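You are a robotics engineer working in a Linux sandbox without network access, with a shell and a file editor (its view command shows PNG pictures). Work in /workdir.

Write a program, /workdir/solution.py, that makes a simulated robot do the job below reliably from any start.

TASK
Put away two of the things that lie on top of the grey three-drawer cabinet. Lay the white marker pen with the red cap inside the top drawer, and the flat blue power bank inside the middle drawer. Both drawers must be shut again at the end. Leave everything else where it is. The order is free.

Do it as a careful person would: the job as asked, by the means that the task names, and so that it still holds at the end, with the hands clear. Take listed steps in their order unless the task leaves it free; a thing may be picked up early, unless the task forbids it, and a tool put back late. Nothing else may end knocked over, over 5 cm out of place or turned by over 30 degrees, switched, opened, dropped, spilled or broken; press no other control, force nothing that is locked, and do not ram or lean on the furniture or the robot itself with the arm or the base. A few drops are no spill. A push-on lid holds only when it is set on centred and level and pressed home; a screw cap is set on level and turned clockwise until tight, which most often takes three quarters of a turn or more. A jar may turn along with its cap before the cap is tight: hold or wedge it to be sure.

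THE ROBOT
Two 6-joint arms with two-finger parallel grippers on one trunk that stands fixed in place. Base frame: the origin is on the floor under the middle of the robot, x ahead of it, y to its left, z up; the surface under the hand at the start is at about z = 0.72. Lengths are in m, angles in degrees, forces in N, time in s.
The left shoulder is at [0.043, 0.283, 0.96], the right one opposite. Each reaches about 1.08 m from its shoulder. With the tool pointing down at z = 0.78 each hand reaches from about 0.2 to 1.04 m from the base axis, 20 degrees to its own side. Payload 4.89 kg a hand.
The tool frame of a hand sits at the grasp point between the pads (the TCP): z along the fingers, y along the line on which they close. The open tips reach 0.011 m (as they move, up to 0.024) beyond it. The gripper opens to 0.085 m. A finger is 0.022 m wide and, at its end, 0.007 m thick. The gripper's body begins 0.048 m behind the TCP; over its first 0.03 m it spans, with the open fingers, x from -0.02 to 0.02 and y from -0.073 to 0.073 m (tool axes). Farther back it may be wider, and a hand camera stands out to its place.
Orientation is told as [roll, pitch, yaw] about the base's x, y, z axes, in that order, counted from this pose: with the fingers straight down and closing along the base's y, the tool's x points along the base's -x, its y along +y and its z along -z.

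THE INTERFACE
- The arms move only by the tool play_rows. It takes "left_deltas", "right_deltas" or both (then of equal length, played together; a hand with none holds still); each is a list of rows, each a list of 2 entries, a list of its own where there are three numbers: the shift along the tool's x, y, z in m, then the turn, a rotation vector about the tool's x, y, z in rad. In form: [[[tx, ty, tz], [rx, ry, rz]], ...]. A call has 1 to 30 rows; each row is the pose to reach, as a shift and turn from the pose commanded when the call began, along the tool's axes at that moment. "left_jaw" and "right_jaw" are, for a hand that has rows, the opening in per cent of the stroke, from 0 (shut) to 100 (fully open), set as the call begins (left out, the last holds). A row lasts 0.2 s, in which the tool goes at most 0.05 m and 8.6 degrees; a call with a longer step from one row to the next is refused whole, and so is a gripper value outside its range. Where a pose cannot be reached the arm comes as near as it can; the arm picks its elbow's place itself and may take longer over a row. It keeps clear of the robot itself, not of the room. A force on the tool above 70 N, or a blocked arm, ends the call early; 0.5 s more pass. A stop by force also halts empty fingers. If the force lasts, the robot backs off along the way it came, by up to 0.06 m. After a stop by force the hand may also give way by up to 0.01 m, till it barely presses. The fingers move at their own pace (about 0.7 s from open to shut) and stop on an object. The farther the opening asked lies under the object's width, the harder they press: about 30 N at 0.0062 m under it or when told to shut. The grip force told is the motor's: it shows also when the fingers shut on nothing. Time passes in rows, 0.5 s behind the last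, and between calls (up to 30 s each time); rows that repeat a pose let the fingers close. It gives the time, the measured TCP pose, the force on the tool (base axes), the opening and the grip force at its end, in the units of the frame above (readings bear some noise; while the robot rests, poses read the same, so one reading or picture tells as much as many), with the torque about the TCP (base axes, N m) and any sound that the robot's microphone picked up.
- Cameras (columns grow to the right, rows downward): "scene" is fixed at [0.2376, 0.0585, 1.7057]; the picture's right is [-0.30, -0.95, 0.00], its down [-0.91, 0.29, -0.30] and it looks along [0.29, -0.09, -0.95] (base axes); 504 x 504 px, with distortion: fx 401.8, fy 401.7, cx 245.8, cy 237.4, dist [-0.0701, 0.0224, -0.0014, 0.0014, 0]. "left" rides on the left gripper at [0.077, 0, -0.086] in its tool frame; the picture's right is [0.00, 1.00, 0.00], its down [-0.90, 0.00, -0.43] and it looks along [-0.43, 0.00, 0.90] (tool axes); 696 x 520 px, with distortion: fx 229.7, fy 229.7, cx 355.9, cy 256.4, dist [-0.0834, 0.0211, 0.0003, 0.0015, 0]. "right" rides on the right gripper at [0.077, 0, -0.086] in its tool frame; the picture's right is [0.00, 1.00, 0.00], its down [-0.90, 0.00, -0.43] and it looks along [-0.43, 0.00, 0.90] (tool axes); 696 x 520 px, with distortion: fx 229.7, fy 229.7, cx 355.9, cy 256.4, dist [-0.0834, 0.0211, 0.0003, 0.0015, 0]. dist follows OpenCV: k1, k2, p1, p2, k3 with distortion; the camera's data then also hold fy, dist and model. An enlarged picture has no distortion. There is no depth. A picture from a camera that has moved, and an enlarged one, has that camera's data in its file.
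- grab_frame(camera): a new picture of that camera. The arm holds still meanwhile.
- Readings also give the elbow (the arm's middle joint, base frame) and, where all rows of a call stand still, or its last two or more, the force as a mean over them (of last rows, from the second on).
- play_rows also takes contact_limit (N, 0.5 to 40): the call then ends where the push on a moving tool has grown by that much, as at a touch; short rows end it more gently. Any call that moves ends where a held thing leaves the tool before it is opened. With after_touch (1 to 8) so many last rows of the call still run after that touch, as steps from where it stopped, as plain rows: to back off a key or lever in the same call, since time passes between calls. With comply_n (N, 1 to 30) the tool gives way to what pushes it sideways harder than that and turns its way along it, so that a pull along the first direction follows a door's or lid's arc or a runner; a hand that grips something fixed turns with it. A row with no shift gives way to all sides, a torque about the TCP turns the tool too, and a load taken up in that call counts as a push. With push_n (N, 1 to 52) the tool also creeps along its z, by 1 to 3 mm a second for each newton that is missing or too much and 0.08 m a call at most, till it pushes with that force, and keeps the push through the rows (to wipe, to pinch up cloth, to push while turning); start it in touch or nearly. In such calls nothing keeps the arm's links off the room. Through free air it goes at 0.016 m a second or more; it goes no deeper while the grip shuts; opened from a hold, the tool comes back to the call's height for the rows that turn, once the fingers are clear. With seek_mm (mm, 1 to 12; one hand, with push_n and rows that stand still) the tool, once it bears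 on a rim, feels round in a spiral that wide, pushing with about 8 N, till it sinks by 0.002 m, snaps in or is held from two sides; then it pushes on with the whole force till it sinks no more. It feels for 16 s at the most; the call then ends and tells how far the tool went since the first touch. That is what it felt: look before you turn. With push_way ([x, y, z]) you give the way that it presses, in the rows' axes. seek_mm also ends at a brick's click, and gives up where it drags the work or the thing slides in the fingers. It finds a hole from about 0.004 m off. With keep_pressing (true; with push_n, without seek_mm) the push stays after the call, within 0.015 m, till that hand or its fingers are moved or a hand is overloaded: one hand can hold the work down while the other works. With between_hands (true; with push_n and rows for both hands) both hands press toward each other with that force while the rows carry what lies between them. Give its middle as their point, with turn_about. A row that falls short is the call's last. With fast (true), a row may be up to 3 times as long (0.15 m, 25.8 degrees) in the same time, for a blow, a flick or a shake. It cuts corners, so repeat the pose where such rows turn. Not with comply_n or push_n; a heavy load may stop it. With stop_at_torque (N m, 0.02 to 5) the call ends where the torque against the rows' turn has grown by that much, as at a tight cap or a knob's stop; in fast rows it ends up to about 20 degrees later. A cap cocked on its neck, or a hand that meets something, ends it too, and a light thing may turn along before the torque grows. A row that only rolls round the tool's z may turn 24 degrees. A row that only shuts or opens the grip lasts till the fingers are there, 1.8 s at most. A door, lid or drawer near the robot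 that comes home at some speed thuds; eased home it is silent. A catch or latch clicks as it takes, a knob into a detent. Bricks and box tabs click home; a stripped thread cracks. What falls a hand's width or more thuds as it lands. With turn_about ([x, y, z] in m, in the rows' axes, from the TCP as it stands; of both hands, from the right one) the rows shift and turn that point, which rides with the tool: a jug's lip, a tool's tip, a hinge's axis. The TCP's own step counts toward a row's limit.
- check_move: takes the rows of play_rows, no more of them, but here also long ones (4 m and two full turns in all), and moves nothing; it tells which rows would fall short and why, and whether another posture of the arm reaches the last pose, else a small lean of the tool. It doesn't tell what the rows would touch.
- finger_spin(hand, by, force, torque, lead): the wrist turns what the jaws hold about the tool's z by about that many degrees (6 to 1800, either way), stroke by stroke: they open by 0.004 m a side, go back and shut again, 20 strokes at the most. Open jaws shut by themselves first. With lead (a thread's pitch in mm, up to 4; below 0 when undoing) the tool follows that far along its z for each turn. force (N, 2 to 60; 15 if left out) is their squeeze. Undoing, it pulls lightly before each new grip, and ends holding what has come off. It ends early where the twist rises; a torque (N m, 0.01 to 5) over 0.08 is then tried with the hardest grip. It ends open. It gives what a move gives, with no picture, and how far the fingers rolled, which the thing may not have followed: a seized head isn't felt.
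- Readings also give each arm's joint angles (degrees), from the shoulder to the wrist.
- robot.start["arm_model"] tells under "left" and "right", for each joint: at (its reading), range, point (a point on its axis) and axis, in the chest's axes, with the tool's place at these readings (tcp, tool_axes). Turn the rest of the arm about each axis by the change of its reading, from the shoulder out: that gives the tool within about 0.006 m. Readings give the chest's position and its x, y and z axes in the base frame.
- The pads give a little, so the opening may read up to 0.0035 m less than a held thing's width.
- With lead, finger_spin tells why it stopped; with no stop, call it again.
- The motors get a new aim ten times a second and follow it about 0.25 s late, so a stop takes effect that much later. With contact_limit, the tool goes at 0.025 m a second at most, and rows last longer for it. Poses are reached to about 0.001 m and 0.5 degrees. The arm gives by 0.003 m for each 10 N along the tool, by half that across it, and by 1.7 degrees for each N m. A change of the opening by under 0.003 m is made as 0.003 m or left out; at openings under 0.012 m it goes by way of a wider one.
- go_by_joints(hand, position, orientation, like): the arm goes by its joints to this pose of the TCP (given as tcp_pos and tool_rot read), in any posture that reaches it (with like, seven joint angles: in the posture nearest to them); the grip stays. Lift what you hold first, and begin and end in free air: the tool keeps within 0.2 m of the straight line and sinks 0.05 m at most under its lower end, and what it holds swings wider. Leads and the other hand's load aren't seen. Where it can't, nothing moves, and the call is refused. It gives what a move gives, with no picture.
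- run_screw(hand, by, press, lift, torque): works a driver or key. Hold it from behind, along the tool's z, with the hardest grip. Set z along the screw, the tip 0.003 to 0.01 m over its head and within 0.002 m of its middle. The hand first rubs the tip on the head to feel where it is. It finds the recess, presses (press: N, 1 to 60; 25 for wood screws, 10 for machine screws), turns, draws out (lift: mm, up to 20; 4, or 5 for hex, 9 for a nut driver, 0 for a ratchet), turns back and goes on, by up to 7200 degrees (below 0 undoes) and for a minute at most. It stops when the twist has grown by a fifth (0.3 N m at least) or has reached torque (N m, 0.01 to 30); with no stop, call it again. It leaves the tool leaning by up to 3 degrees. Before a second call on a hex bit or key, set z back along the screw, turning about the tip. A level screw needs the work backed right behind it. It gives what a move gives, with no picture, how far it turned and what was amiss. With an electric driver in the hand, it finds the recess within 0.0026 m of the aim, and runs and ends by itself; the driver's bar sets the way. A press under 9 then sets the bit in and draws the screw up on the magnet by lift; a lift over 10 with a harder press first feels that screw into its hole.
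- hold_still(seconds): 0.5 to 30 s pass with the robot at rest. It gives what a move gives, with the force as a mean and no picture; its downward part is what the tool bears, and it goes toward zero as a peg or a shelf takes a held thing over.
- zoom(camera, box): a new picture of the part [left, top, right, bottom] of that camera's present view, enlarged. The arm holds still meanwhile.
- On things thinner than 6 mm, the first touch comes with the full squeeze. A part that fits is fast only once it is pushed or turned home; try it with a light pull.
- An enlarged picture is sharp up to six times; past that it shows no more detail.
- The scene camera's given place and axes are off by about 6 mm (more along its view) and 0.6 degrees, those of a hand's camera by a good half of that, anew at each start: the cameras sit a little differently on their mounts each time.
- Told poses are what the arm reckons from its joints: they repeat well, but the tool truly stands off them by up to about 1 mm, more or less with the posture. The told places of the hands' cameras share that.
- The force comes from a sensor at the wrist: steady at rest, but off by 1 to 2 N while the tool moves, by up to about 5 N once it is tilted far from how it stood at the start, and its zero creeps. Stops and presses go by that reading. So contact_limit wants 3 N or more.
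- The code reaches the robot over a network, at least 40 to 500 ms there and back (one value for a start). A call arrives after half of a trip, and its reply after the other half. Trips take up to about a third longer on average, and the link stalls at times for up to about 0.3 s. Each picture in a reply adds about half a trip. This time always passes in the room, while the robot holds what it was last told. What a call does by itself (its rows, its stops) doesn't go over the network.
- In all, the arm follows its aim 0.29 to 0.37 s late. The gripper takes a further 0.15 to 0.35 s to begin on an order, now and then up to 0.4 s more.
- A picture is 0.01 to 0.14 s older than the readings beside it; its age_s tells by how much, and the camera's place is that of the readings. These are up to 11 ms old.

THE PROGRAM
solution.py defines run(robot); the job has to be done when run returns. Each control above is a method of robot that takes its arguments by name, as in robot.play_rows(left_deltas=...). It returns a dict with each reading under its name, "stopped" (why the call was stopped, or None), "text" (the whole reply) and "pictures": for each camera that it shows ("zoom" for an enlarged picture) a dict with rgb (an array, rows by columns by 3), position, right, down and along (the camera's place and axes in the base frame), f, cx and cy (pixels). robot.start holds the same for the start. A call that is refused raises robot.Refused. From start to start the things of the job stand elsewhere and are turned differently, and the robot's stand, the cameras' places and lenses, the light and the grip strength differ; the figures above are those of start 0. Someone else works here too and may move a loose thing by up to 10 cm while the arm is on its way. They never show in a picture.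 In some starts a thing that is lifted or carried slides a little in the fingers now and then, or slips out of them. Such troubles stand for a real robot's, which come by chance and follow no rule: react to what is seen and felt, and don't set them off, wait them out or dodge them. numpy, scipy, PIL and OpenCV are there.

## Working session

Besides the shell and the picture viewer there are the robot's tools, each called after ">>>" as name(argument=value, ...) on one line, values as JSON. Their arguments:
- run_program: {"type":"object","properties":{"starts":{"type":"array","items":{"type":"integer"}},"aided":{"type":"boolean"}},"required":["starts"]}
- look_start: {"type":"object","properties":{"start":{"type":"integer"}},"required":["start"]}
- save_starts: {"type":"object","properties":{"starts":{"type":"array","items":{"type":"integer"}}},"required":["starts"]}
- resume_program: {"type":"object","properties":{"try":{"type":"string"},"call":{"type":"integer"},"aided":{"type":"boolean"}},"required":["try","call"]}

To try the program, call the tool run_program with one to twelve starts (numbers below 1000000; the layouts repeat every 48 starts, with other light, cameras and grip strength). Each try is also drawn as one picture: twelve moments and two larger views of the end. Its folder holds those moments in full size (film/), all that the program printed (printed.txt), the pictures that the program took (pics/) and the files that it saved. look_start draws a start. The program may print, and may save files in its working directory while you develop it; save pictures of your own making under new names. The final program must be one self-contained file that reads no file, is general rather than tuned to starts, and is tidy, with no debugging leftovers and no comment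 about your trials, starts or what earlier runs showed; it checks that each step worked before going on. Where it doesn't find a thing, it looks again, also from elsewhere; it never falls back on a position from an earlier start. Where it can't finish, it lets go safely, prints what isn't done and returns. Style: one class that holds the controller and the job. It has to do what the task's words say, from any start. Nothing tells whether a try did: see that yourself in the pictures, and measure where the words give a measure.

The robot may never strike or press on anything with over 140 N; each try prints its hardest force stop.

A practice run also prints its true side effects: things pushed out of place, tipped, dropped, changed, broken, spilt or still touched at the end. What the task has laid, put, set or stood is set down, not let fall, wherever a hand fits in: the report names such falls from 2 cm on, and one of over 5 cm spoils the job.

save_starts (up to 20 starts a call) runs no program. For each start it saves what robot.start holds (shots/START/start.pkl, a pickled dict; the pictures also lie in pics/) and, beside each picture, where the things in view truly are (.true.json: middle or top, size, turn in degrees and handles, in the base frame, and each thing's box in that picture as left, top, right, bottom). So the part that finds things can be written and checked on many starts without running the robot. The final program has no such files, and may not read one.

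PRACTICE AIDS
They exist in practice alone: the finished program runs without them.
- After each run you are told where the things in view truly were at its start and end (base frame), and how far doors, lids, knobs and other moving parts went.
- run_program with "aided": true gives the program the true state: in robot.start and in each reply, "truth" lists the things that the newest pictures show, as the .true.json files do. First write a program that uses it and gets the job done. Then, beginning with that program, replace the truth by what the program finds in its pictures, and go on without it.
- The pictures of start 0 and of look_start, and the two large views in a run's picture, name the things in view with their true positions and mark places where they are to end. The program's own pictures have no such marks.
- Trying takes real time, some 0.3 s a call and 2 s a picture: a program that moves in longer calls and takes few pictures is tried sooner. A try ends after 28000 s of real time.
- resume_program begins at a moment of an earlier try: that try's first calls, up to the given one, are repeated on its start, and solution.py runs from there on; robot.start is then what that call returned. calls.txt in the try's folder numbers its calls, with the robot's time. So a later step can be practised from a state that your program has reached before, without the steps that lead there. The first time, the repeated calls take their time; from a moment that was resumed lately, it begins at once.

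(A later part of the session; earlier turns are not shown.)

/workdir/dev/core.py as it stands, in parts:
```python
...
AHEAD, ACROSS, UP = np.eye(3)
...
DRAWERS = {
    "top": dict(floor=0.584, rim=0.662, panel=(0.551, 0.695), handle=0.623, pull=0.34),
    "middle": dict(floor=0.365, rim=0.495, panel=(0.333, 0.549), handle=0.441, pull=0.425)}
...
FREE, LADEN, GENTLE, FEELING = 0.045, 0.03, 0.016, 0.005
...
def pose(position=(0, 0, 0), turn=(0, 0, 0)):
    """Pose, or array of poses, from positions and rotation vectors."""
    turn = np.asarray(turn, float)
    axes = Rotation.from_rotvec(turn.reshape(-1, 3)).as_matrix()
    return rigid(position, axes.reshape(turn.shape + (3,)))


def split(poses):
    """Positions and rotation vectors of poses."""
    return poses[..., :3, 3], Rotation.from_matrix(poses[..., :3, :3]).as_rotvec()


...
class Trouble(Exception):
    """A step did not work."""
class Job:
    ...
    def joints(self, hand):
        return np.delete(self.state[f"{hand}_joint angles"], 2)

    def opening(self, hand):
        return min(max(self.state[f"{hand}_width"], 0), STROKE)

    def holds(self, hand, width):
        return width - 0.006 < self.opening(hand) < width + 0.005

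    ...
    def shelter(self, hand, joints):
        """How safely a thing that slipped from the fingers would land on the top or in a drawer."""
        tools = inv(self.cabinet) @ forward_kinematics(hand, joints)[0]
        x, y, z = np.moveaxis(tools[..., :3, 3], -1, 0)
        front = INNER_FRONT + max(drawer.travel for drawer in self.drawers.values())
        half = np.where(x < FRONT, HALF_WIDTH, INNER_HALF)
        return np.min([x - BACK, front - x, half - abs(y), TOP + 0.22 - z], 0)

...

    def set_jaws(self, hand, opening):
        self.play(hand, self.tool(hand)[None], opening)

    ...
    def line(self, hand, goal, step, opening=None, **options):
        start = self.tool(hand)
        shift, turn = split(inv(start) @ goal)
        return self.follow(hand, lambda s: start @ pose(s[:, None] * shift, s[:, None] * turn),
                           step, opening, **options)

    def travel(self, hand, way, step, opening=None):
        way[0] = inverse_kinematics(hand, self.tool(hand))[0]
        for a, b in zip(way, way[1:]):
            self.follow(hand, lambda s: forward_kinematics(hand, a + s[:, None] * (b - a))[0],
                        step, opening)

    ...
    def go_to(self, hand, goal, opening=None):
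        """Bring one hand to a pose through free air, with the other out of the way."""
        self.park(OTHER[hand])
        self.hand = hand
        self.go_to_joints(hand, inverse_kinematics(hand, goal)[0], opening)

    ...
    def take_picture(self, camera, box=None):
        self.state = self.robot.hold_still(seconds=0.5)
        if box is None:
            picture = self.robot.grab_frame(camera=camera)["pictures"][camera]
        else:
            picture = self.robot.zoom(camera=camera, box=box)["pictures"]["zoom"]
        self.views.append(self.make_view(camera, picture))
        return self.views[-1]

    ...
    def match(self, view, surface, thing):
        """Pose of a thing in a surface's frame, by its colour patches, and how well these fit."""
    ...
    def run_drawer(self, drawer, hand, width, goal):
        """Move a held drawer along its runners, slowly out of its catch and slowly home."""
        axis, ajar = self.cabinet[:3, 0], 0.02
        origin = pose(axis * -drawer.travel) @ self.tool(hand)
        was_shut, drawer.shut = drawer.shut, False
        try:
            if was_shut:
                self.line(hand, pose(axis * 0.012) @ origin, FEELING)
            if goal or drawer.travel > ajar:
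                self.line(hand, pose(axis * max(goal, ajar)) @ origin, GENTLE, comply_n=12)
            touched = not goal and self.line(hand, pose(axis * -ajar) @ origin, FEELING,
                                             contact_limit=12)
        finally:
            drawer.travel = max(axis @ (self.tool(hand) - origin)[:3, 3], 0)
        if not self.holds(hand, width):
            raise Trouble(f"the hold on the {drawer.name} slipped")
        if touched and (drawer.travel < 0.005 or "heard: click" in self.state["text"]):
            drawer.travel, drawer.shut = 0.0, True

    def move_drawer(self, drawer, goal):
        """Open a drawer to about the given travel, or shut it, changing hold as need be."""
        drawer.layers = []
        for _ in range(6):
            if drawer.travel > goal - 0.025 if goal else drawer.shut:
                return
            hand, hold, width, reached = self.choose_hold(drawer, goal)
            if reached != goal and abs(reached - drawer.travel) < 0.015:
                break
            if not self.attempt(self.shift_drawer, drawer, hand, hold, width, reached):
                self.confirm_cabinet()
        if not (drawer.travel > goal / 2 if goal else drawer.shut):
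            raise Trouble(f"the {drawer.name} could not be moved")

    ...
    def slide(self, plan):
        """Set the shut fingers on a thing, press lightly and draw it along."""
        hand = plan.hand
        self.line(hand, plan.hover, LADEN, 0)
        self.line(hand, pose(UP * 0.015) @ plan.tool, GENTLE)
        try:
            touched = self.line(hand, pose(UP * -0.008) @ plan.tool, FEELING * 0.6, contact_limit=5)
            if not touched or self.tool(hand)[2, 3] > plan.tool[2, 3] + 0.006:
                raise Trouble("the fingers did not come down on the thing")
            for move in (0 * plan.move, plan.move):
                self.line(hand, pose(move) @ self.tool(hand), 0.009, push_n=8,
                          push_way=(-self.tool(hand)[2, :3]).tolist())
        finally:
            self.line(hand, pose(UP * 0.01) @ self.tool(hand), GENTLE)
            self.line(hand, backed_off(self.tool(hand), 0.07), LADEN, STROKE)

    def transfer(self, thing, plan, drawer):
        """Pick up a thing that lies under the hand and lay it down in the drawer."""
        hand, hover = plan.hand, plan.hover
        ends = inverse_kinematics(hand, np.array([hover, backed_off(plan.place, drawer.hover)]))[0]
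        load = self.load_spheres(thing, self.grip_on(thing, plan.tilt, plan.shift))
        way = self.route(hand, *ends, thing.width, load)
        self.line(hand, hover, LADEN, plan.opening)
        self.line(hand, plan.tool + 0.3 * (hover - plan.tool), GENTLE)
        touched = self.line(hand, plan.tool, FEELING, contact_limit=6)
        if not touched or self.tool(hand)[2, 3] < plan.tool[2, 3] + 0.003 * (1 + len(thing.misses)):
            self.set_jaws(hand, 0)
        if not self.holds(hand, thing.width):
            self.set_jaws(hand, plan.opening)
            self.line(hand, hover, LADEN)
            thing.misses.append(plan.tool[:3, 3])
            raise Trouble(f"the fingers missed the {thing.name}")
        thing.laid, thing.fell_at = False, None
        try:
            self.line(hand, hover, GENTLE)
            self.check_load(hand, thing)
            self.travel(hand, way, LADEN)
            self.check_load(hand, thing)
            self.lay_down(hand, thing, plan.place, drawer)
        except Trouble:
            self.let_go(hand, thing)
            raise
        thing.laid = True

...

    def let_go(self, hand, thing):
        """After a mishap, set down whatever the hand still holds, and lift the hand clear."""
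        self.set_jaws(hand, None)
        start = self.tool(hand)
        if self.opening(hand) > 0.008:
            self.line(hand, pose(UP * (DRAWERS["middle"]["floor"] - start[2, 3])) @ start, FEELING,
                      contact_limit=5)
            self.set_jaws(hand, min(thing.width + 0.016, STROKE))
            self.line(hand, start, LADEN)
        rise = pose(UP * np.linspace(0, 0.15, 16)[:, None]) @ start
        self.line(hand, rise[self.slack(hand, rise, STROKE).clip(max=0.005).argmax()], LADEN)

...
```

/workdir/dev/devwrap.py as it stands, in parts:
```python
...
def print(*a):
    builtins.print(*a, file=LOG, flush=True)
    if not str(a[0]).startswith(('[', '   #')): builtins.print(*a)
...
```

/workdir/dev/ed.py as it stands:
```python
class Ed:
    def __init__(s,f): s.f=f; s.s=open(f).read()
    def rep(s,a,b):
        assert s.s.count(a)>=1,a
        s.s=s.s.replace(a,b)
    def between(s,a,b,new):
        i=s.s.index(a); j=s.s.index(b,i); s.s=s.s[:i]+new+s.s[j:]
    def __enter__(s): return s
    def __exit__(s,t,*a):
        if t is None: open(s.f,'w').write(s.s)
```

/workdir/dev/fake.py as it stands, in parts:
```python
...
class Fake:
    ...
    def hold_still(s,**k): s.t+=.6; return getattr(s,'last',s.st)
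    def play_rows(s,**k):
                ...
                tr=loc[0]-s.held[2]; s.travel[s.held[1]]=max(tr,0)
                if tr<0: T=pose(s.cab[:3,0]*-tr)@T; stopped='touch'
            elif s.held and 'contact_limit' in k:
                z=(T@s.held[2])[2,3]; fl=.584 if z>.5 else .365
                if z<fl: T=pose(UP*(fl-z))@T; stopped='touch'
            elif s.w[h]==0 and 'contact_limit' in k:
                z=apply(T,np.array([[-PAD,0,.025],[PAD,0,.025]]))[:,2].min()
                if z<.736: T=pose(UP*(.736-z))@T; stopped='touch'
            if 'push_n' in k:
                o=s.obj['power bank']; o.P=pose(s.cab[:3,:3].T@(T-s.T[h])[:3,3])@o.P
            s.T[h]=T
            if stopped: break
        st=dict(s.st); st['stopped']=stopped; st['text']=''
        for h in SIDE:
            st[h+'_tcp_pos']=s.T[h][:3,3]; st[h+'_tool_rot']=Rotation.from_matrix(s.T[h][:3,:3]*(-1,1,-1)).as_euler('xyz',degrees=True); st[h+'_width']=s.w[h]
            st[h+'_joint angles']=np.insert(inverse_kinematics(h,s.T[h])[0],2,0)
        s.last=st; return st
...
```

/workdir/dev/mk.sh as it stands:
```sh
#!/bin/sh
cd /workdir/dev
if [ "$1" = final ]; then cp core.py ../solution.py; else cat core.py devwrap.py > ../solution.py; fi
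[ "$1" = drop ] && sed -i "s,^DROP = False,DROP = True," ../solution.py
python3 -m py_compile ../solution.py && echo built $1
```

>>> run_program(starts=[1044,1045,1046,1047,1048,1049,1050,1051,1052,1053,1054,1055])

```text
start 1044: the program ran to its end; ended at 328 s after 133 calls; force stops 0; side effects: none; picture: runs/013_start1044/film.png
truly, at the start (base frame, m): top gear cabinet drawer middle [0.767, -0.13, 0.606], slid to 0.0 (shut 0.0, open 0.455); marker pen middle [0.778, -0.233, 0.729], turned -158.0 degrees; middle gear cabinet drawer middle [0.763, -0.127, 0.408], slid to 0.0 (shut 0.0, open 0.455); power bank middle [0.996, -0.202, 0.728], turned 145.0 degrees; torch middle [0.628, -0.156, 0.742], turned -129.0 degrees; masking tape middle [0.825, 0.001, 0.732], turned -136.0 degrees; highlighter middle [0.827, -0.316, 0.728], turned -107.0 degrees
truly, at the end (base frame, m): top gear cabinet drawer middle [0.767, -0.13, 0.606], slid to -0.0 (shut 0.0, open 0.455); marker pen middle [0.775, -0.163, 0.593], turned -105.0 degrees; middle gear cabinet drawer middle [0.763, -0.127, 0.408], slid to -0.0 (shut 0.0, open 0.455); power bank middle [0.854, -0.139, 0.373], turned 30.0 degrees
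truly, parts that move: top gear cabinet drawer slides from 0 (shut) to 455 (open) mm: 0 at the start, 0 to 342.6 on the way, -0 at the end; middle gear cabinet drawer slides from 0 (shut) to 455 (open) mm: 0 at the start, 0 to 424.7 on the way, -0 at the end; bottom gear cabinet drawer slides from 0 (shut) to 455 (open) mm: 0 at the start, 0 to 0 on the way, 0 at the end

start 1045: the program ran to its end; ended at 347 s after 149 calls; force stops 0; side effects: none; picture: runs/013_start1045/film.png
truly, at the start (base frame, m): top gear cabinet drawer middle [0.732, -0.236, 0.606], slid to 0.0 (shut 0.0, open 0.455); marker pen middle [0.675, -0.37, 0.729], turned 26.0 degrees; middle gear cabinet drawer middle [0.728, -0.233, 0.408], slid to 0.0 (shut 0.0, open 0.455); power bank middle [0.994, -0.311, 0.728], turned -99.0 degrees; torch middle [0.654, -0.262, 0.742], turned -129.0 degrees; highlighter middle [0.854, -0.423, 0.728], turned -107.0 degrees; masking tape middle [0.789, -0.105, 0.732], turned -136.0 degrees
truly, at the end (base frame, m): top gear cabinet drawer middle [0.731, -0.236, 0.606], slid to 0.0007 (shut 0.0, open 0.455); marker pen middle [0.74, -0.266, 0.593], turned 44.0 degrees; middle gear cabinet drawer middle [0.728, -0.233, 0.408], slid to -0.0 (shut 0.0, open 0.455); power bank middle [0.82, -0.216, 0.373], turned -164.0 degrees; cereal bowl middle [0.572, 0.785, 0.754], turned -45.0 degrees
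truly, parts that move: top gear cabinet drawer slides from 0 (shut) to 455 (open) mm: 0 at the start, 0 to 342.6 on the way, 0.7 at the end; middle gear cabinet drawer slides from 0 (shut) to 455 (open) mm: 0 at the start, 0 to 423.3 on the way, -0 at the end; bottom gear cabinet drawer slides from 0 (shut) to 455 (open) mm: 0 at the start, 0 to 0 on the way, 0 at the end
Trouble: the fingers missed the marker.
Trouble: stopped in row 8 (right hand): the held thing left the tool; the commanded pose is now the measured one.

start 1046: the program ran to its end; ended at 323 s after 143 calls; force stops 0; side effects: none; picture: runs/013_start1046/film.png
truly, at the start (base frame, m): top gear cabinet drawer middle [0.767, -0.201, 0.606], slid to 0.0 (shut 0.0, open 0.455); marker pen middle [0.742, -0.152, 0.729], turned -59.0 degrees; middle gear cabinet drawer middle [0.763, -0.198, 0.408], slid to 0.0 (shut 0.0, open 0.455); power bank middle [1.091, -0.276, 0.728], turned -37.0 degrees; torch middle [0.697, -0.296, 0.742], turned -129.0 degrees; masking tape middle [0.825, -0.07, 0.732], turned -136.0 degrees; highlighter middle [0.896, -0.456, 0.728], turned -107.0 degrees
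truly, at the end (base frame, m): top gear cabinet drawer middle [0.767, -0.201, 0.606], slid to -0.0 (shut 0.0, open 0.455); marker pen middle [0.846, -0.164, 0.593], turned 15.0 degrees; middle gear cabinet drawer middle [0.763, -0.198, 0.408], slid to 0.0 (shut 0.0, open 0.455); power bank middle [0.847, -0.204, 0.373], turned -180.0 degrees
truly, parts that move: top gear cabinet drawer slides from 0 (shut) to 455 (open) mm: 0 at the start, 0 to 343.3 on the way, -0 at the end; middle gear cabinet drawer slides from 0 (shut) to 455 (open) mm: 0 at the start, 0 to 424 on the way, 0 at the end; bottom gear cabinet drawer slides from 0 (shut) to 455 (open) mm: 0 at the start, 0 to 0 on the way, 0 at the end

start 1047: the program ran to its end; ended at 328 s after 130 calls; force stops 0; side effects: none; picture: runs/013_start1047/film.png
truly, at the start (base frame, m): top gear cabinet drawer middle [0.767, -0.201, 0.606], slid to 0.0 (shut 0.0, open 0.455); marker pen middle [0.721, -0.122, 0.729], turned 133.0 degrees; middle gear cabinet drawer middle [0.763, -0.198, 0.408], slid to 0.0 (shut 0.0, open 0.455); power bank middle [1.042, -0.27, 0.728], turned -39.0 degrees; torch middle [0.682, -0.281, 0.742], turned -129.0 degrees; masking tape middle [0.825, -0.07, 0.732], turned -136.0 degrees; highlighter middle [0.882, -0.442, 0.728], turned -107.0 degrees
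truly, at the end (base frame, m): top gear cabinet drawer middle [0.767, -0.201, 0.606], slid to -0.0 (shut 0.0, open 0.455); marker pen middle [0.858, -0.161, 0.593], turned -180.0 degrees; middle gear cabinet drawer middle [0.763, -0.198, 0.408], slid to -0.0 (shut 0.0, open 0.455); power bank middle [0.852, -0.213, 0.373], turned -164.0 degrees
truly, parts that move: top gear cabinet drawer slides from 0 (shut) to 455 (open) mm: 0 at the start, 0 to 342.8 on the way, -0 at the end; middle gear cabinet drawer slides from 0 (shut) to 455 (open) mm: 0 at the start, 0 to 425.5 on the way, -0 at the end; bottom gear cabinet drawer slides from 0 (shut) to 455 (open) mm: 0 at the start, 0 to 0 on the way, 0 at the end

start 1048: the program ran to its end; ended at 354 s after 137 calls; force stops 0; side effects: none; picture: runs/013_start1048/film.png
truly, at the start (base frame, m): top gear cabinet drawer middle [0.802, -0.236, 0.606], slid to 0.0 (shut 0.0, open 0.455); marker pen middle [0.697, -0.151, 0.729], turned 79.0 degrees; middle gear cabinet drawer middle [0.799, -0.233, 0.408], slid to 0.0 (shut 0.0, open 0.455); power bank middle [1.035, -0.348, 0.728], turned 12.0 degrees; torch middle [0.669, -0.318, 0.742], turned -129.0 degrees; highlighter middle [0.868, -0.479, 0.728], turned -107.0 degrees; masking tape middle [0.86, -0.105, 0.732], turned -136.0 degrees
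truly, at the end (base frame, m): top gear cabinet drawer middle [0.802, -0.236, 0.606], slid to -0.0 (shut 0.0, open 0.455); marker pen middle [0.832, -0.25, 0.593], turned 45.0 degrees; middle gear cabinet drawer middle [0.799, -0.233, 0.408], slid to -0.0 (shut 0.0, open 0.455); power bank middle [0.884, -0.24, 0.373], turned 0.0 degrees
truly, parts that move: top gear cabinet drawer slides from 0 (shut) to 455 (open) mm: 0 at the start, 0 to 342.1 on the way, -0 at the end; middle gear cabinet drawer slides from 0 (shut) to 455 (open) mm: 0 at the start, 0 to 427.6 on the way, -0 at the end; bottom gear cabinet drawer slides from 0 (shut) to 455 (open) mm: 0 at the start, 0 to 0 on the way, 0 at the end
Trouble: the fingers missed the marker.

start 1049: the program ran to its end; ended at 314 s after 115 calls; force stops 0; side effects: none; picture: runs/013_start1049/film.png
truly, at the start (base frame, m): top gear cabinet drawer middle [0.802, -0.166, 0.606], slid to 0.0 (shut 0.0, open 0.455); marker pen middle [0.798, -0.293, 0.729], turned -136.0 degrees; middle gear cabinet drawer middle [0.799, -0.162, 0.408], slid to 0.0 (shut 0.0, open 0.455); power bank middle [1.017, -0.163, 0.728], turned -28.0 degrees; torch middle [0.724, -0.252, 0.742], turned -129.0 degrees; masking tape middle [0.86, -0.034, 0.732], turned -136.0 degrees; highlighter middle [0.923, -0.412, 0.728], turned -107.0 degrees
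truly, at the end (base frame, m): top gear cabinet drawer middle [0.802, -0.166, 0.606], slid to -0.0 (shut 0.0, open 0.455); marker pen middle [0.783, -0.24, 0.593], turned -105.0 degrees; middle gear cabinet drawer middle [0.799, -0.162, 0.408], slid to -0.0 (shut 0.0, open 0.455); power bank middle [0.883, -0.226, 0.373], turned -165.0 degrees
truly, parts that move: top gear cabinet drawer slides from 0 (shut) to 455 (open) mm: 0 at the start, 0 to 342.6 on the way, -0 at the end; middle gear cabinet drawer slides from 0 (shut) to 455 (open) mm: 0 at the start, 0 to 426.8 on the way, -0 at the end; bottom gear cabinet drawer slides from 0 (shut) to 455 (open) mm: 0 at the start, 0 to 0 on the way, 0 at the end

start 1050: the program ran to its end; ended at 377 s after 151 calls; force stops 0; side effects: none; picture: runs/013_start1050/film.png
truly, at the start (base frame, m): top gear cabinet drawer middle [0.732, -0.165, 0.606], slid to 0.0 (shut 0.0, open 0.455); marker pen middle [0.809, -0.281, 0.729], turned 18.0 degrees; middle gear cabinet drawer middle [0.728, -0.162, 0.408], slid to 0.0 (shut 0.0, open 0.455); power bank middle [1.028, -0.251, 0.728], turned 134.0 degrees; torch middle [0.675, -0.273, 0.742], turned -129.0 degrees; highlighter middle [0.874, -0.434, 0.728], turned -107.0 degrees; masking tape middle [0.789, -0.034, 0.732], turned -136.0 degrees
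truly, at the end (base frame, m): top gear cabinet drawer middle [0.732, -0.165, 0.606], slid to -0.0 (shut 0.0, open 0.455); marker pen middle [0.743, -0.198, 0.593], turned 75.0 degrees; middle gear cabinet drawer middle [0.728, -0.162, 0.408], slid to -0.0 (shut 0.0, open 0.455); power bank middle [0.812, -0.179, 0.373], turned 15.0 degrees
truly, parts that move: top gear cabinet drawer slides from 0 (shut) to 455 (open) mm: 0 at the start, 0 to 343.2 on the way, -0 at the end; middle gear cabinet drawer slides from 0 (shut) to 455 (open) mm: 0 at the start, 0 to 424.6 on the way, -0 at the end; bottom gear cabinet drawer slides from 0 (shut) to 455 (open) mm: 0 at the start, 0 to 0 on the way, 0 at the end

start 1051: the program ran to its end; ended at 292 s after 109 calls; force stops 0; side effects: none; picture: runs/013_start1051/film.png
truly, at the start (base frame, m): top gear cabinet drawer middle [0.802, -0.236, 0.606], slid to 0.0 (shut 0.0, open 0.455); marker pen middle [0.843, -0.287, 0.729], turned 74.0 degrees; middle gear cabinet drawer middle [0.799, -0.233, 0.408], slid to 0.0 (shut 0.0, open 0.455); power bank middle [1.06, -0.254, 0.728], turned -86.0 degrees; torch middle [0.719, -0.268, 0.742], turned -129.0 degrees; highlighter middle [0.919, -0.429, 0.728], turned -107.0 degrees; masking tape middle [0.86, -0.105, 0.732], turned -136.0 degrees
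truly, at the end (base frame, m): top gear cabinet drawer middle [0.802, -0.236, 0.606], slid to -0.0 (shut 0.0, open 0.455); marker pen middle [0.835, -0.25, 0.593], turned 75.0 degrees; middle gear cabinet drawer middle [0.799, -0.233, 0.408], slid to -0.0 (shut 0.0, open 0.455); power bank middle [0.884, -0.239, 0.373], turned -180.0 degrees
truly, parts that move: top gear cabinet drawer slides from 0 (shut) to 455 (open) mm: 0 at the start, 0 to 342.1 on the way, -0 at the end; middle gear cabinet drawer slides from 0 (shut) to 455 (open) mm: 0 at the start, 0 to 426.7 on the way, -0 at the end; bottom gear cabinet drawer slides from 0 (shut) to 455 (open) mm: 0 at the start, 0 to 0 on the way, 0 at the end

start 1052: the program ran to its end; ended at 359 s after 133 calls; force stops 0; side effects: none; picture: runs/013_start1052/film.png
truly, at the start (base frame, m): top gear cabinet drawer middle [0.802, -0.166, 0.606], slid to 0.0 (shut 0.0, open 0.455); marker pen middle [0.822, -0.314, 0.729], turned 95.0 degrees; middle gear cabinet drawer middle [0.799, -0.162, 0.408], slid to 0.0 (shut 0.0, open 0.455); power bank middle [1.037, -0.139, 0.728], turned 62.0 degrees; torch middle [0.729, -0.257, 0.742], turned -129.0 degrees; masking tape middle [0.86, -0.034, 0.732], turned -136.0 degrees
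truly, at the end (base frame, m): top gear cabinet drawer middle [0.802, -0.166, 0.606], slid to 0.0 (shut 0.0, open 0.455); marker pen middle [0.886, -0.133, 0.593], turned -179.0 degrees; middle gear cabinet drawer middle [0.799, -0.162, 0.408], slid to -0.0 (shut 0.0, open 0.455); power bank middle [0.887, -0.189, 0.373], turned 15.0 degrees
truly, parts that move: top gear cabinet drawer slides from 0 (shut) to 455 (open) mm: 0 at the start, 0 to 342.1 on the way, 0 at the end; middle gear cabinet drawer slides from 0 (shut) to 455 (open) mm: 0 at the start, 0 to 427.5 on the way, -0 at the end; bottom gear cabinet drawer slides from 0 (shut) to 455 (open) mm: 0 at the start, 0 to 0 on the way, 0 at the end

start 1053: the program ran to its end; ended at 264 s after 106 calls; force stops 0; side effects: none; picture: runs/013_start1053/film.png
truly, at the start (base frame, m): top gear cabinet drawer middle [0.5, -0.634, 0.606], slid to 0.0 (shut 0.0, open 0.455); marker pen middle [0.561, -0.897, 0.729], turned 96.0 degrees; middle gear cabinet drawer middle [0.5, -0.63, 0.408], slid to 0.0 (shut 0.0, open 0.455); power bank middle [0.519, -0.681, 0.728], turned 0.0 degrees; highlighter middle [0.357, -0.853, 0.728], turned -152.0 degrees; torch middle [0.33, -0.598, 0.742], turned -174.0 degrees; masking tape middle [0.634, -0.582, 0.732], turned 179.0 degrees
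truly, at the end (base frame, m): top gear cabinet drawer middle [0.5, -0.634, 0.606], slid to 0.0 (shut 0.0, open 0.455); middle gear cabinet drawer middle [0.5, -0.63, 0.408], slid to 0.0 (shut 0.0, open 0.455); power bank middle [0.555, -0.691, 0.373], turned 150.0 degrees; torch middle [0.33, -0.598, 0.742], turned -174.0 degrees; highlighter middle [0.357, -0.853, 0.728], turned -152.0 degrees
truly, parts that move: top gear cabinet drawer slides from 0 (shut) to 455 (open) mm: 0 at the start, 0 to 343.1 on the way, 0 at the end; middle gear cabinet drawer slides from 0 (shut) to 455 (open) mm: 0 at the start, 0 to 426.7 on the way, 0 at the end; bottom gear cabinet drawer slides from 0 (shut) to 455 (open) mm: 0 at the start, 0 to 0 on the way, 0 at the end

start 1054: the program ran to its end; ended at 376 s after 161 calls; force stops 0; side effects: none; picture: runs/013_start1054/film.png
truly, at the start (base frame, m): top gear cabinet drawer middle [0.731, -0.236, 0.606], slid to 0.0 (shut 0.0, open 0.455); marker pen middle [0.943, -0.259, 0.729], turned 177.0 degrees; middle gear cabinet drawer middle [0.728, -0.233, 0.408], slid to 0.0 (shut 0.0, open 0.455); power bank middle [1.063, -0.331, 0.728], turned -33.0 degrees; torch middle [0.66, -0.256, 0.742], turned -129.0 degrees; masking tape middle [0.789, -0.105, 0.732], turned -136.0 degrees; highlighter middle [0.86, -0.417, 0.728], turned -107.0 degrees
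truly, at the end (base frame, m): top gear cabinet drawer middle [0.731, -0.236, 0.606], slid to -0.0 (shut 0.0, open 0.455); marker pen middle [0.821, -0.196, 0.593], turned -180.0 degrees; middle gear cabinet drawer middle [0.728, -0.233, 0.408], slid to -0.0 (shut 0.0, open 0.455); power bank middle [0.812, -0.254, 0.373], turned -165.0 degrees; cereal bowl middle [0.573, 0.785, 0.754], turned -45.0 degrees
truly, parts that move: top gear cabinet drawer slides from 0 (shut) to 455 (open) mm: 0 at the start, 0 to 343 on the way, -0 at the end; middle gear cabinet drawer slides from 0 (shut) to 455 (open) mm: 0 at the start, 0 to 425 on the way, -0 at the end; bottom gear cabinet drawer slides from 0 (shut) to 455 (open) mm: 0 at the start, 0 to 0 on the way, 0 at the end
Trouble: the fingers missed the marker.

start 1055: the program ran to its end; ended at 300 s after 112 calls; force stops 0; side effects: none; picture: runs/013_start1055/film.png
truly, at the start (base frame, m): top gear cabinet drawer middle [0.838, -0.13, 0.606], slid to 0.0 (shut 0.0, open 0.455); marker pen middle [0.81, -0.26, 0.729], turned -140.0 degrees; middle gear cabinet drawer middle [0.834, -0.127, 0.408], slid to 0.0 (shut 0.0, open 0.455); power bank middle [1.049, -0.281, 0.728], turned -72.0 degrees; torch middle [0.693, -0.223, 0.742], turned -129.0 degrees; masking tape middle [0.895, 0.001, 0.732], turned -136.0 degrees
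truly, at the end (base frame, m): top gear cabinet drawer middle [0.838, -0.13, 0.606], slid to 0.0 (shut 0.0, open 0.455); marker pen middle [0.845, -0.165, 0.593], turned -105.0 degrees; middle gear cabinet drawer middle [0.834, -0.127, 0.408], slid to -0.0 (shut 0.0, open 0.455); power bank middle [0.927, -0.173, 0.373], turned -120.0 degrees
truly, parts that move: top gear cabinet drawer slides from 0 (shut) to 455 (open) mm: 0 at the start, 0 to 343 on the way, 0 at the end; middle gear cabinet drawer slides from 0 (shut) to 455 (open) mm: 0 at the start, 0 to 427.1 on the way, -0 at the end; bottom gear cabinet drawer slides from 0 (shut) to 455 (open) mm: 0 at the start, 0 to 0 on the way, 0 at the end
```

```bash
cd /workdir/dev; python3 sm.py 013 | cut -c1-520 | sed 's/fit[0-9.]* //g'; grep -A9 "drawer top.*->0.000" ../runs/013_start1045/log.txt | cut -c1-230; for s in 1045 1048 1054; do echo $s; grep -B5 -A2 "fingers missed" ../runs/013_start$s/log.txt | cut -c1-200; done; grep -c " ok " f1.txt f2.txt; grep -hv " ok " f1.txt f2.txt | cut -c1-400
```

```text
1044(L36): l:bar>0.34 e0t- e1c+ e2c+ T:rt0s0.0[12,41] off(-2,0,0) e3t+ l:bar>0.00 l:bar>0.37 l:pan>0.42 e4m- e5c+ e6c+ T:rt-30s0.0[9,18] off(1,-1,0) e7m+ l:pan>0.10 l:bar>0.00 328s
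1045(L37): l:bar>0.34 e0t- e1c+ e2c+ T:rt-10s0.02[8,37] <<Trouble: the fingers missed the marker.>> e3c+ e4c+ T:rt0s0.0[12,40] off(-4,2,-1) e5t+ l:bar>0.00 l:bar>0.35 l:pan>0.42 e6m- e7c+ e8c+ T:rt30s0.0[6,22] <<Trouble: stopped in row 8 (right hand): the held thing left the tool; the commanded pose is now the measured one.>> e9c+ e10c+ T:rt30s0.0[6,22] off(0,1,1) e11m+ r:pan>0.10 r:bar>0.00 347s
1046(L38): l:bar>0.34 e0t- e1c+ e2c+ T:rt0s0.0[12,40] off(2,4,-2) e3t+ l:bar>0.00 l:bar>0.39 l:pan>0.42 e4m- e5c+ e6c+ S:r0.06t40 e7c+ e8c+ T:rt-30s0.0[9,24] off(0,-3,0) e9m+ r:pan>0.10 r:bar>0.00 323s
1047(L39): l:bar>0.34 e0t- e1c+ e2c+ T:rt0s0.0[11,40] off(-0,2,2) e3t+ l:bar>0.00 l:bar>0.37 l:pan>0.42 e4m- e5c+ e6c+ T:rt-30s0.0[9,24] off(-2,2,1) e7m+ r:pan>0.10 r:bar>0.00 328s
1048(L40): l:bar>0.34 e0t- e1c+ e2c+ T:lt0s0.0[12,41] <<Trouble: the fingers missed the marker.>> e3c+ e4c+ T:rt0s-0.02[10,38] off(-2,2,-2) e5t+ r:bar>0.00 l:bar>0.43 e6m- e7c+ e8c+ S:r0.07t30 e9c+ e10c+ T:rt-30s0.0[9,29] off(0,-2,0) e11m+ l:bar>0.00 354s
1049(L41): l:bar>0.34 e0t- e1c+ e2c+ T:rt-10s0.0[9,38] off(-3,0,0) e3t+ l:bar>0.00 l:bar>0.43 e4m- e5c+ e6c+ T:rt-40s0.0[8,21] off(-2,-0,0) e7m+ l:bar>0.00 314s
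1050(L42): l:bar>0.34 e0t- e1c+ e2c+ T:rt0s0.0[12,41] off(-2,-1,-2) e3t+ l:bar>0.00 l:bar>0.33 l:pan>0.42 e4m- e5c+ e6c+ e7c+ S:r0.02t30 e8c+ e9c+ e10c+ T:rt-30s0.0[9,20] off(3,-0,0) e11m+ r:pan>0.10 r:bar>0.00 377s
1051(L43): l:bar>0.34 e0t- e1c+ e2c+ T:rt0s0.0[12,41] off(-2,-1,-1) e3t+ r:bar>0.00 l:bar>0.43 e4m- e5c+ e6c+ T:rt30s0.0[1,18] off(-2,-0,0) e7m+ l:bar>0.00 292s
1052(L44): l:bar>0.34 e0t- e1c+ e2c+ T:rt0s0.0[12,40] off(-1,2,2) e3t+ l:bar>0.00 l:bar>0.43 e4m- e5c+ e6c+ S:r0.03t40 e7c+ e8c+ T:rt-30s0.0[3,21] off(-2,-1,0) e9m+ r:pan>0.10 r:bar>0.00 359s
1053(L45): l:bar>0.34 e0t- e1c+ e2c+ T:rt0s0.0[12,40] off(-1,4,2) e3t+ r:bar>0.00 r:bar>0.43 e4m- e5c+ e6c+ T:rt-30s0.0[9,25] off(-0,-1,0) e7m+ r:bar>0.00 264s
1054(L46): l:bar>0.34 e0t- e1c+ e2c+ T:rt10s0.0[10,38] <<Trouble: the fingers missed the marker.>> e3c+ e4c+ T:rt0s0.0[12,41] off(-2,3,2) e5t+ l:bar>0.00 l:bar>0.35 l:pan>0.42 e6m- e7c+ e8c+ S:r0.10t30 e9c+ e10c+ e11c+ T:rt-30s0.0[9,23] off(-0,-2,0) e12m+ r:pan>0.10 r:bar>0.00 376s
1055(L47): l:bar>0.34 e0t- e1c+ e2c+ T:rt0s0.0[12,41] off(-3,-0,0) e3t+ l:bar>0.00 l:bar>0.43 e4m- e5c+ e6c+ T:rt30s0.0[6,20] off(-5,-1,0) e7m+ l:bar>0.00 300s
[149s #65] drawer top drawer left bar 0.342->0.000 [ 0.006 -0.027  0.629] z [-0.503  0.643 -0.578]
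   #69 t165 l n9 {'contact_limit': 8} p[0.34  0.198 0.63 ] F[-0.1 -2.   1.1] w0.0360 g0  
   #70 t166 l n1 {'left_jaw': 0.0} p[0.34  0.198 0.628] F[-2.3  2.2  1. ] w0.0119 g42  
   #71 t172 l n23 {'comply_n': 12} p[ 0.568 -0.03   0.628] F[ 4.1  8.4 -0.3] w0.0119 g43  
   #72 t173 l n11 {'contact_limit': 12} p[ 0.581 -0.043  0.629] F[ 6.7 -5.5  0.4] w0.0119 g43 stopped in row 6 (left hand): the force on the tool changed by as much as was asked; the commanded pose now li ['heard: click']
   #73 t175 l n1 {'left_jaw': 42.352941176470594} p[ 0.581 -0.043  0.629] F[-0.3 -1.8  0.1] w0.0364 g0  
[177s #74]   travel 0.0000
[177s #74] drawer middle drawer left bar 0.000->0.348 [ 0.005 -0.027  0.448] z [-0.439  0.643 -0.628]
   #78 t185 l n8 {'contact_limit': 8} p[ 0.582 -0.047  0.449] F[-0.4 -2.3  1.3] w0.0364 g0  
   #79 t186 l n1 {'left_jaw': 0.0} p[ 0.581 -0.045  0.447] F[-4.   2.4  1.3] w0.0115 g43  
1045
[96s #39] plan marker right tilt -10 shift 0.02 open 0.040 score 8,37 place [-0.273  0.066  0.028] cpu 0.7
[96s #39] TRANSFER pick [ 0.693 -0.358  0.748] place [ 0.47  -0.066  0.612]
   #42 t103 r n8 {'contact_limit': 6} p[ 0.694 -0.359  0.749] F[-0.1 -0.3  0.6] w0.0403 g0  
   #43 t105 r n1 {'right_jaw': 0.0} p[ 0.694 -0.359  0.749] F[ 0.  -0.2  0.5] w0.0000 g32  
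   #44 t106 r n1 {'right_jaw': 47.05882352941176} p[ 0.694 -0.359  0.749] F[ 0.  -0.4  0.6] w0.0400 g0  
Trouble: the fingers missed the marker.
[113s #48] examine[3] cabinet top marker True at [-0.374  0.164] -117
[113s #48] plan marker right tilt 0 shift 0.0 open 0.040 score 11,40 place [-0.264  0.015  0.027] cpu 0.8
1048
[92s #36] plan marker left tilt 0 shift 0.0 open 0.040 score 12,41 place [-0.264 -0.075  0.027] cpu 1.0
[92s #36] TRANSFER pick [ 0.695 -0.15   0.747] place [0.633 0.038 0.611]
   #39 t100 l n9 {'contact_limit': 6} p[ 0.695 -0.15   0.747] F[0.  0.2 0.3] w0.0396 g0  
   #40 t102 l n1 {'left_jaw': 0.0} p[ 0.695 -0.15   0.747] F[-0.2  0.4  0.4] w0.0000 g34  
   #41 t104 l n1 {'left_jaw': 47.05882352941176} p[ 0.695 -0.15   0.747] F[0.1 0.5 0.4] w0.0399 g0  
Trouble: the fingers missed the marker.
[122s #47] examine[3] cabinet top marker True at [-0.119 -0.047] -60
[122s #47] plan marker right tilt 0 shift -0.02 open 0.040 score 9,38 place [-0.259 -0.056  0.027] cpu 0.9
1054
[104s #41] plan marker right tilt 10 shift 0.0 open 0.040 score 10,38 place [-0.272 -0.093  0.028] cpu 0.8
[104s #41] TRANSFER pick [ 0.946 -0.259  0.748] place [0.581 0.046 0.612]
   #44 t112 r n8 {'contact_limit': 6} p[ 0.945 -0.259  0.748] F[-1.2  0.7 -1.7] w0.0399 g0  
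   #45 t114 r n1 {'right_jaw': 0.0} p[ 0.945 -0.259  0.748] F[-1.1  0.9 -1.7] w0.0000 g23  
   #46 t116 r n1 {'right_jaw': 47.05882352941176} p[ 0.945 -0.259  0.748] F[-1.   0.9 -1.8] w0.0399 g0  
Trouble: the fingers missed the marker.
[122s #50] examine[3] cabinet top marker True at [-0.389 -0.067] 45
[122s #50] plan marker right tilt 0 shift 0.0 open 0.040 score 11,40 place [-0.274 -0.095  0.027] cpu 0.9
f1.txt:48
f2.txt:48
```

View /workdir/runs/013_start1053/film.png

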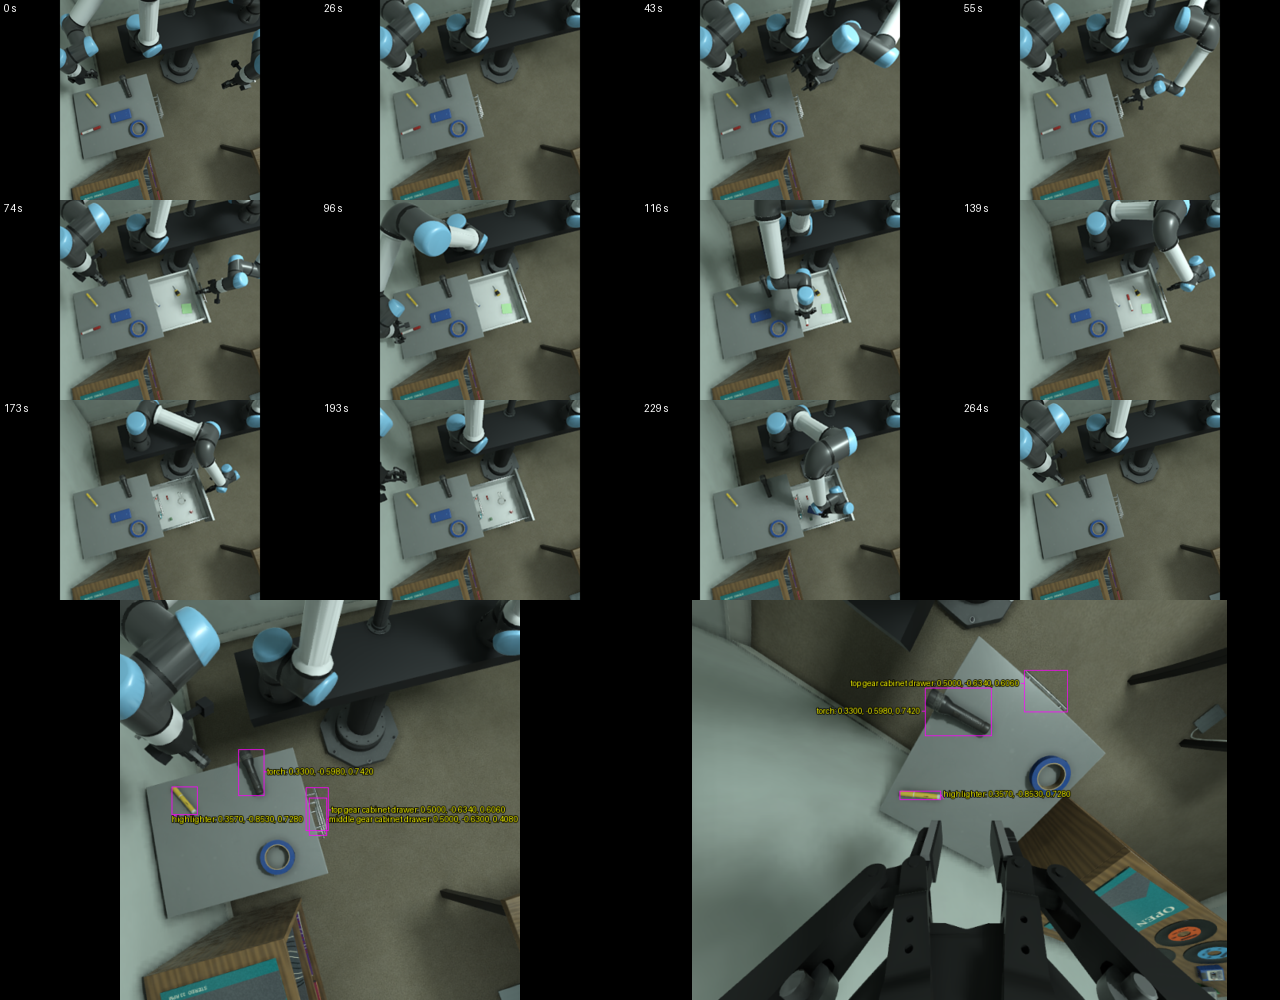

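```bash
cd /workdir/runs && for s in 1045 1048 1054; do grep -E "examine\[[23]\]" 013_start$s/log.txt | cut -c1-110; done; python3 - <<'E'
import glob,re,numpy as np
R=[]
for f in sorted(glob.glob('0*_start*/log.txt')):
    if not re.match(r'00[6789]|013',f): continue
    L=open(f).read().splitlines(); yaw=None
    for i,l in enumerate(L):
        if m:=re.search(r'fit \S+ cab \[.*?\] (\S+)',l): yaw=np.radians(float(m[1]))
        if "'contact_limit': 12" in l:
            v=lambda k,l:np.array(re.search(k+r'\[(.*?)\]',l)[1].split(),float)
            a=np.array([np.cos(yaw),np.sin(yaw),0]); b=np.array([-a[1],a[0],0]); F=v('F',l); F0=v('F',L[i-1])
            R.append((f[:13],1e3*(v('p',L[i-1])-v('p',l))@a,F@a,F@b,F0@a,F0@b,F0[2],'click' in l,re.search(r'row (\d+)',l)[1] if 'row' in l else '-'))
print(len(R),'clicks',sum(r[7] for r in R))
A=np.array([r[1:7] for r in R]); print(np.percentile(A,[0,5,50,95,100],axis=0).round(1))
for r in sorted(R,key=lambda r:r[1])[:8]+[r for r in R if not r[7]]: print(r[0],np.round(r[1:7],1),r[7:])
E
```

```text
[96s #39] examine[2] cabinet top marker True at [-0.287  0.134] -110
[113s #48] examine[3] cabinet top marker True at [-0.374  0.164] -117
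[92s #36] examine[2] cabinet top marker True at [-0.099  0.015] -57
[122s #47] examine[3] cabinet top marker True at [-0.119 -0.047] -60
[104s #41] examine[2] cabinet top marker True at [-0.406 -0.135] 42
[122s #50] examine[3] cabinet top marker True at [-0.389 -0.067] 45
98 clicks 98
[[ 11.   -8.6  -7.4  -2.3 -11.   -7.8]
 [ 12.6  -1.3  -5.1  -0.3  -7.8  -6. ]
 [ 19.8   2.1  -0.5   2.8   1.2  -0.8]
 [ 21.9   5.3   3.5   5.9   5.9   3.6]
 [ 22.6   6.4   5.9   8.1   8.9  10. ]]
007_start513/ [11.   4.   1.4  1.6  2.7  2.4] (True, '7')
007_start483/ [11.3  2.1  3.  -2.3  2.5 -6.3] (True, '6')
007_start483/ [11.3  0.3 -3.6 -1.7 -1.5 -2.9] (True, '7')
007_start513/ [12.   4.3  2.3  1.7  4.8  2.9] (True, '7')
007_start487/ [12.   4.7 -2.2  0.9  6.4  0. ] (True, '7')
007_start502/ [12.7  1.3 -4.5 -0.2 -7.9 -6.1] (True, '7')
007_start514/ [12.7  2.8  2.   1.  -0.3 -2.3] (True, '7')
007_start514/ [13.4  2.3 -2.4  0.9  5.4 -0.1] (True, '7')
```

```bash
cd /workdir/dev && export OMP_NUM_THREADS=1 OPENBLAS_NUM_THREADS=1; cp core.py core_v4.py; cat > p.py <<'E'
from ed import Ed
with Ed('core.py') as e:
    e.rep('''    def travel(self, hand, way''','''    def press(self, hand, direction, move=(0, 0, 0)):
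        """Bear lightly on what the hand touches, while it moves by so much."""
        tool = self.tool(hand)
        self.line(hand, pose(move) @ tool, 0.009, push_n=8,
                  push_way=(direction @ tool[:3, :3]).tolist())

    def travel(self, hand, way''')
    e.rep('''            for move in (0 * plan.move, plan.move):
                self.line(hand, pose(move) @ self.tool(hand), 0.009, push_n=8,
                          push_way=(-self.tool(hand)[2, :3]).tolist())
''','''            self.press(hand, -UP)
            self.press(hand, -UP, plan.move)
''')
    e.between('''        axis, ajar = self.cabinet[:3, 0], 0.02''','''    def move_drawer''','''        axis, ajar, clicked = self.cabinet[:3, 0], 0.02, False
        origin = pose(axis * -drawer.travel) @ self.tool(hand)
        was_shut, drawer.shut = drawer.shut, False
        try:
            if was_shut:
                self.line(hand, pose(axis * 0.012) @ origin, FEELING)
            if goal or drawer.travel > ajar:
                self.line(hand, pose(axis * max(goal, ajar)) @ origin, GENTLE, comply_n=12)
            if not goal:
                self.line(hand, pose(axis * -ajar) @ origin, FEELING, contact_limit=12)
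                clicked = "heard: click" in self.state["text"]
                self.press(hand, -axis)
        finally:
            drawer.travel = max(axis @ (self.tool(hand) - origin)[:3, 3], 0)
        if not self.holds(hand, width):
            raise Trouble(f"the hold on the {drawer.name} slipped")
        if not goal and (clicked or drawer.travel < 0.003):
            drawer.travel, drawer.shut = 0.0, True

''')
    e.between('''    def let_go(self''','''            self.line(hand, pose(UP * (DRAWERS''','''    def let_go(self, hand, thing, refuge):
        """After a mishap, set down whatever the hand still holds, and lift the hand clear."""
        self.wait()
        holding = self.opening(hand) > 0.008
        if holding and self.shelter(hand, self.joints(hand)) < 0:
            self.go_to(hand, refuge)
        start = self.tool(hand)
        if holding:
''')
    e.rep("self.let_go(hand, thing)","self.let_go(hand, thing, hover)")
    e.rep('''    def set_jaws(self''','''    def wait(self):
        self.state = self.robot.hold_still(seconds=0.5)

    def set_jaws(self''')
    e.rep('''        self.state = self.robot.hold_still(seconds=0.5)
        if box is None''','''        self.wait()
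        if box is None''')
with Ed('fake.py') as e:
    e.rep("if 'push_n' in k:","if 'push_n' in k and not s.held:")
E
python3 p.py; python3 fake.py 0 0 14 45 22 | cut -c1-250; ./mk.sh drop
```

```text
0/0 ok t290 c100 p14 cpu11 l:bar 0.34 r:mar t0 s0.0 o0.04 [12,41] @-0.26,-0.00 l:bar 0.00 l:bar 0.42 r:SLIDE 0.03 tilt30 r:pow t-30 s0.0 o0.09 [9,21] @-0.30,-0.07 l:bar 0.00 
14/0 ok t334 c133 p14 cpu11 r:bar 0.15 r:pan 0.34 l:mar t-40 s0.02 o0.04 [6,33] @-0.26,0.03 l:pan 0.08 l:bar 0.00 l:bar 0.15 l:pan 0.35 l:SLIDE 0.03 tilt30 l:pow t-10 s0.0 o0.09 [11,28] @-0.26,-0.10 l:pan 0.10 l:bar 0.00 
45/0 ok t244 c85 p12 cpu9 l:bar 0.34 r:mar t0 s0.0 o0.04 [12,40] @-0.26,-0.00 r:bar 0.00 r:bar 0.42 r:pow t-30 s0.0 o0.09 [9,20] @-0.29,-0.08 r:bar 0.00 
22/0 ok t302 c103 p14 cpu11 l:bar 0.34 r:mar t0 s0.0 o0.04 [12,41] @-0.26,-0.06 r:bar 0.00 l:bar 0.43 r:SLIDE 0.11 tilt48 r:pow t20 s0.0 o0.09 [8,14] @-0.26,-0.10 l:bar 0.00 
built drop
```

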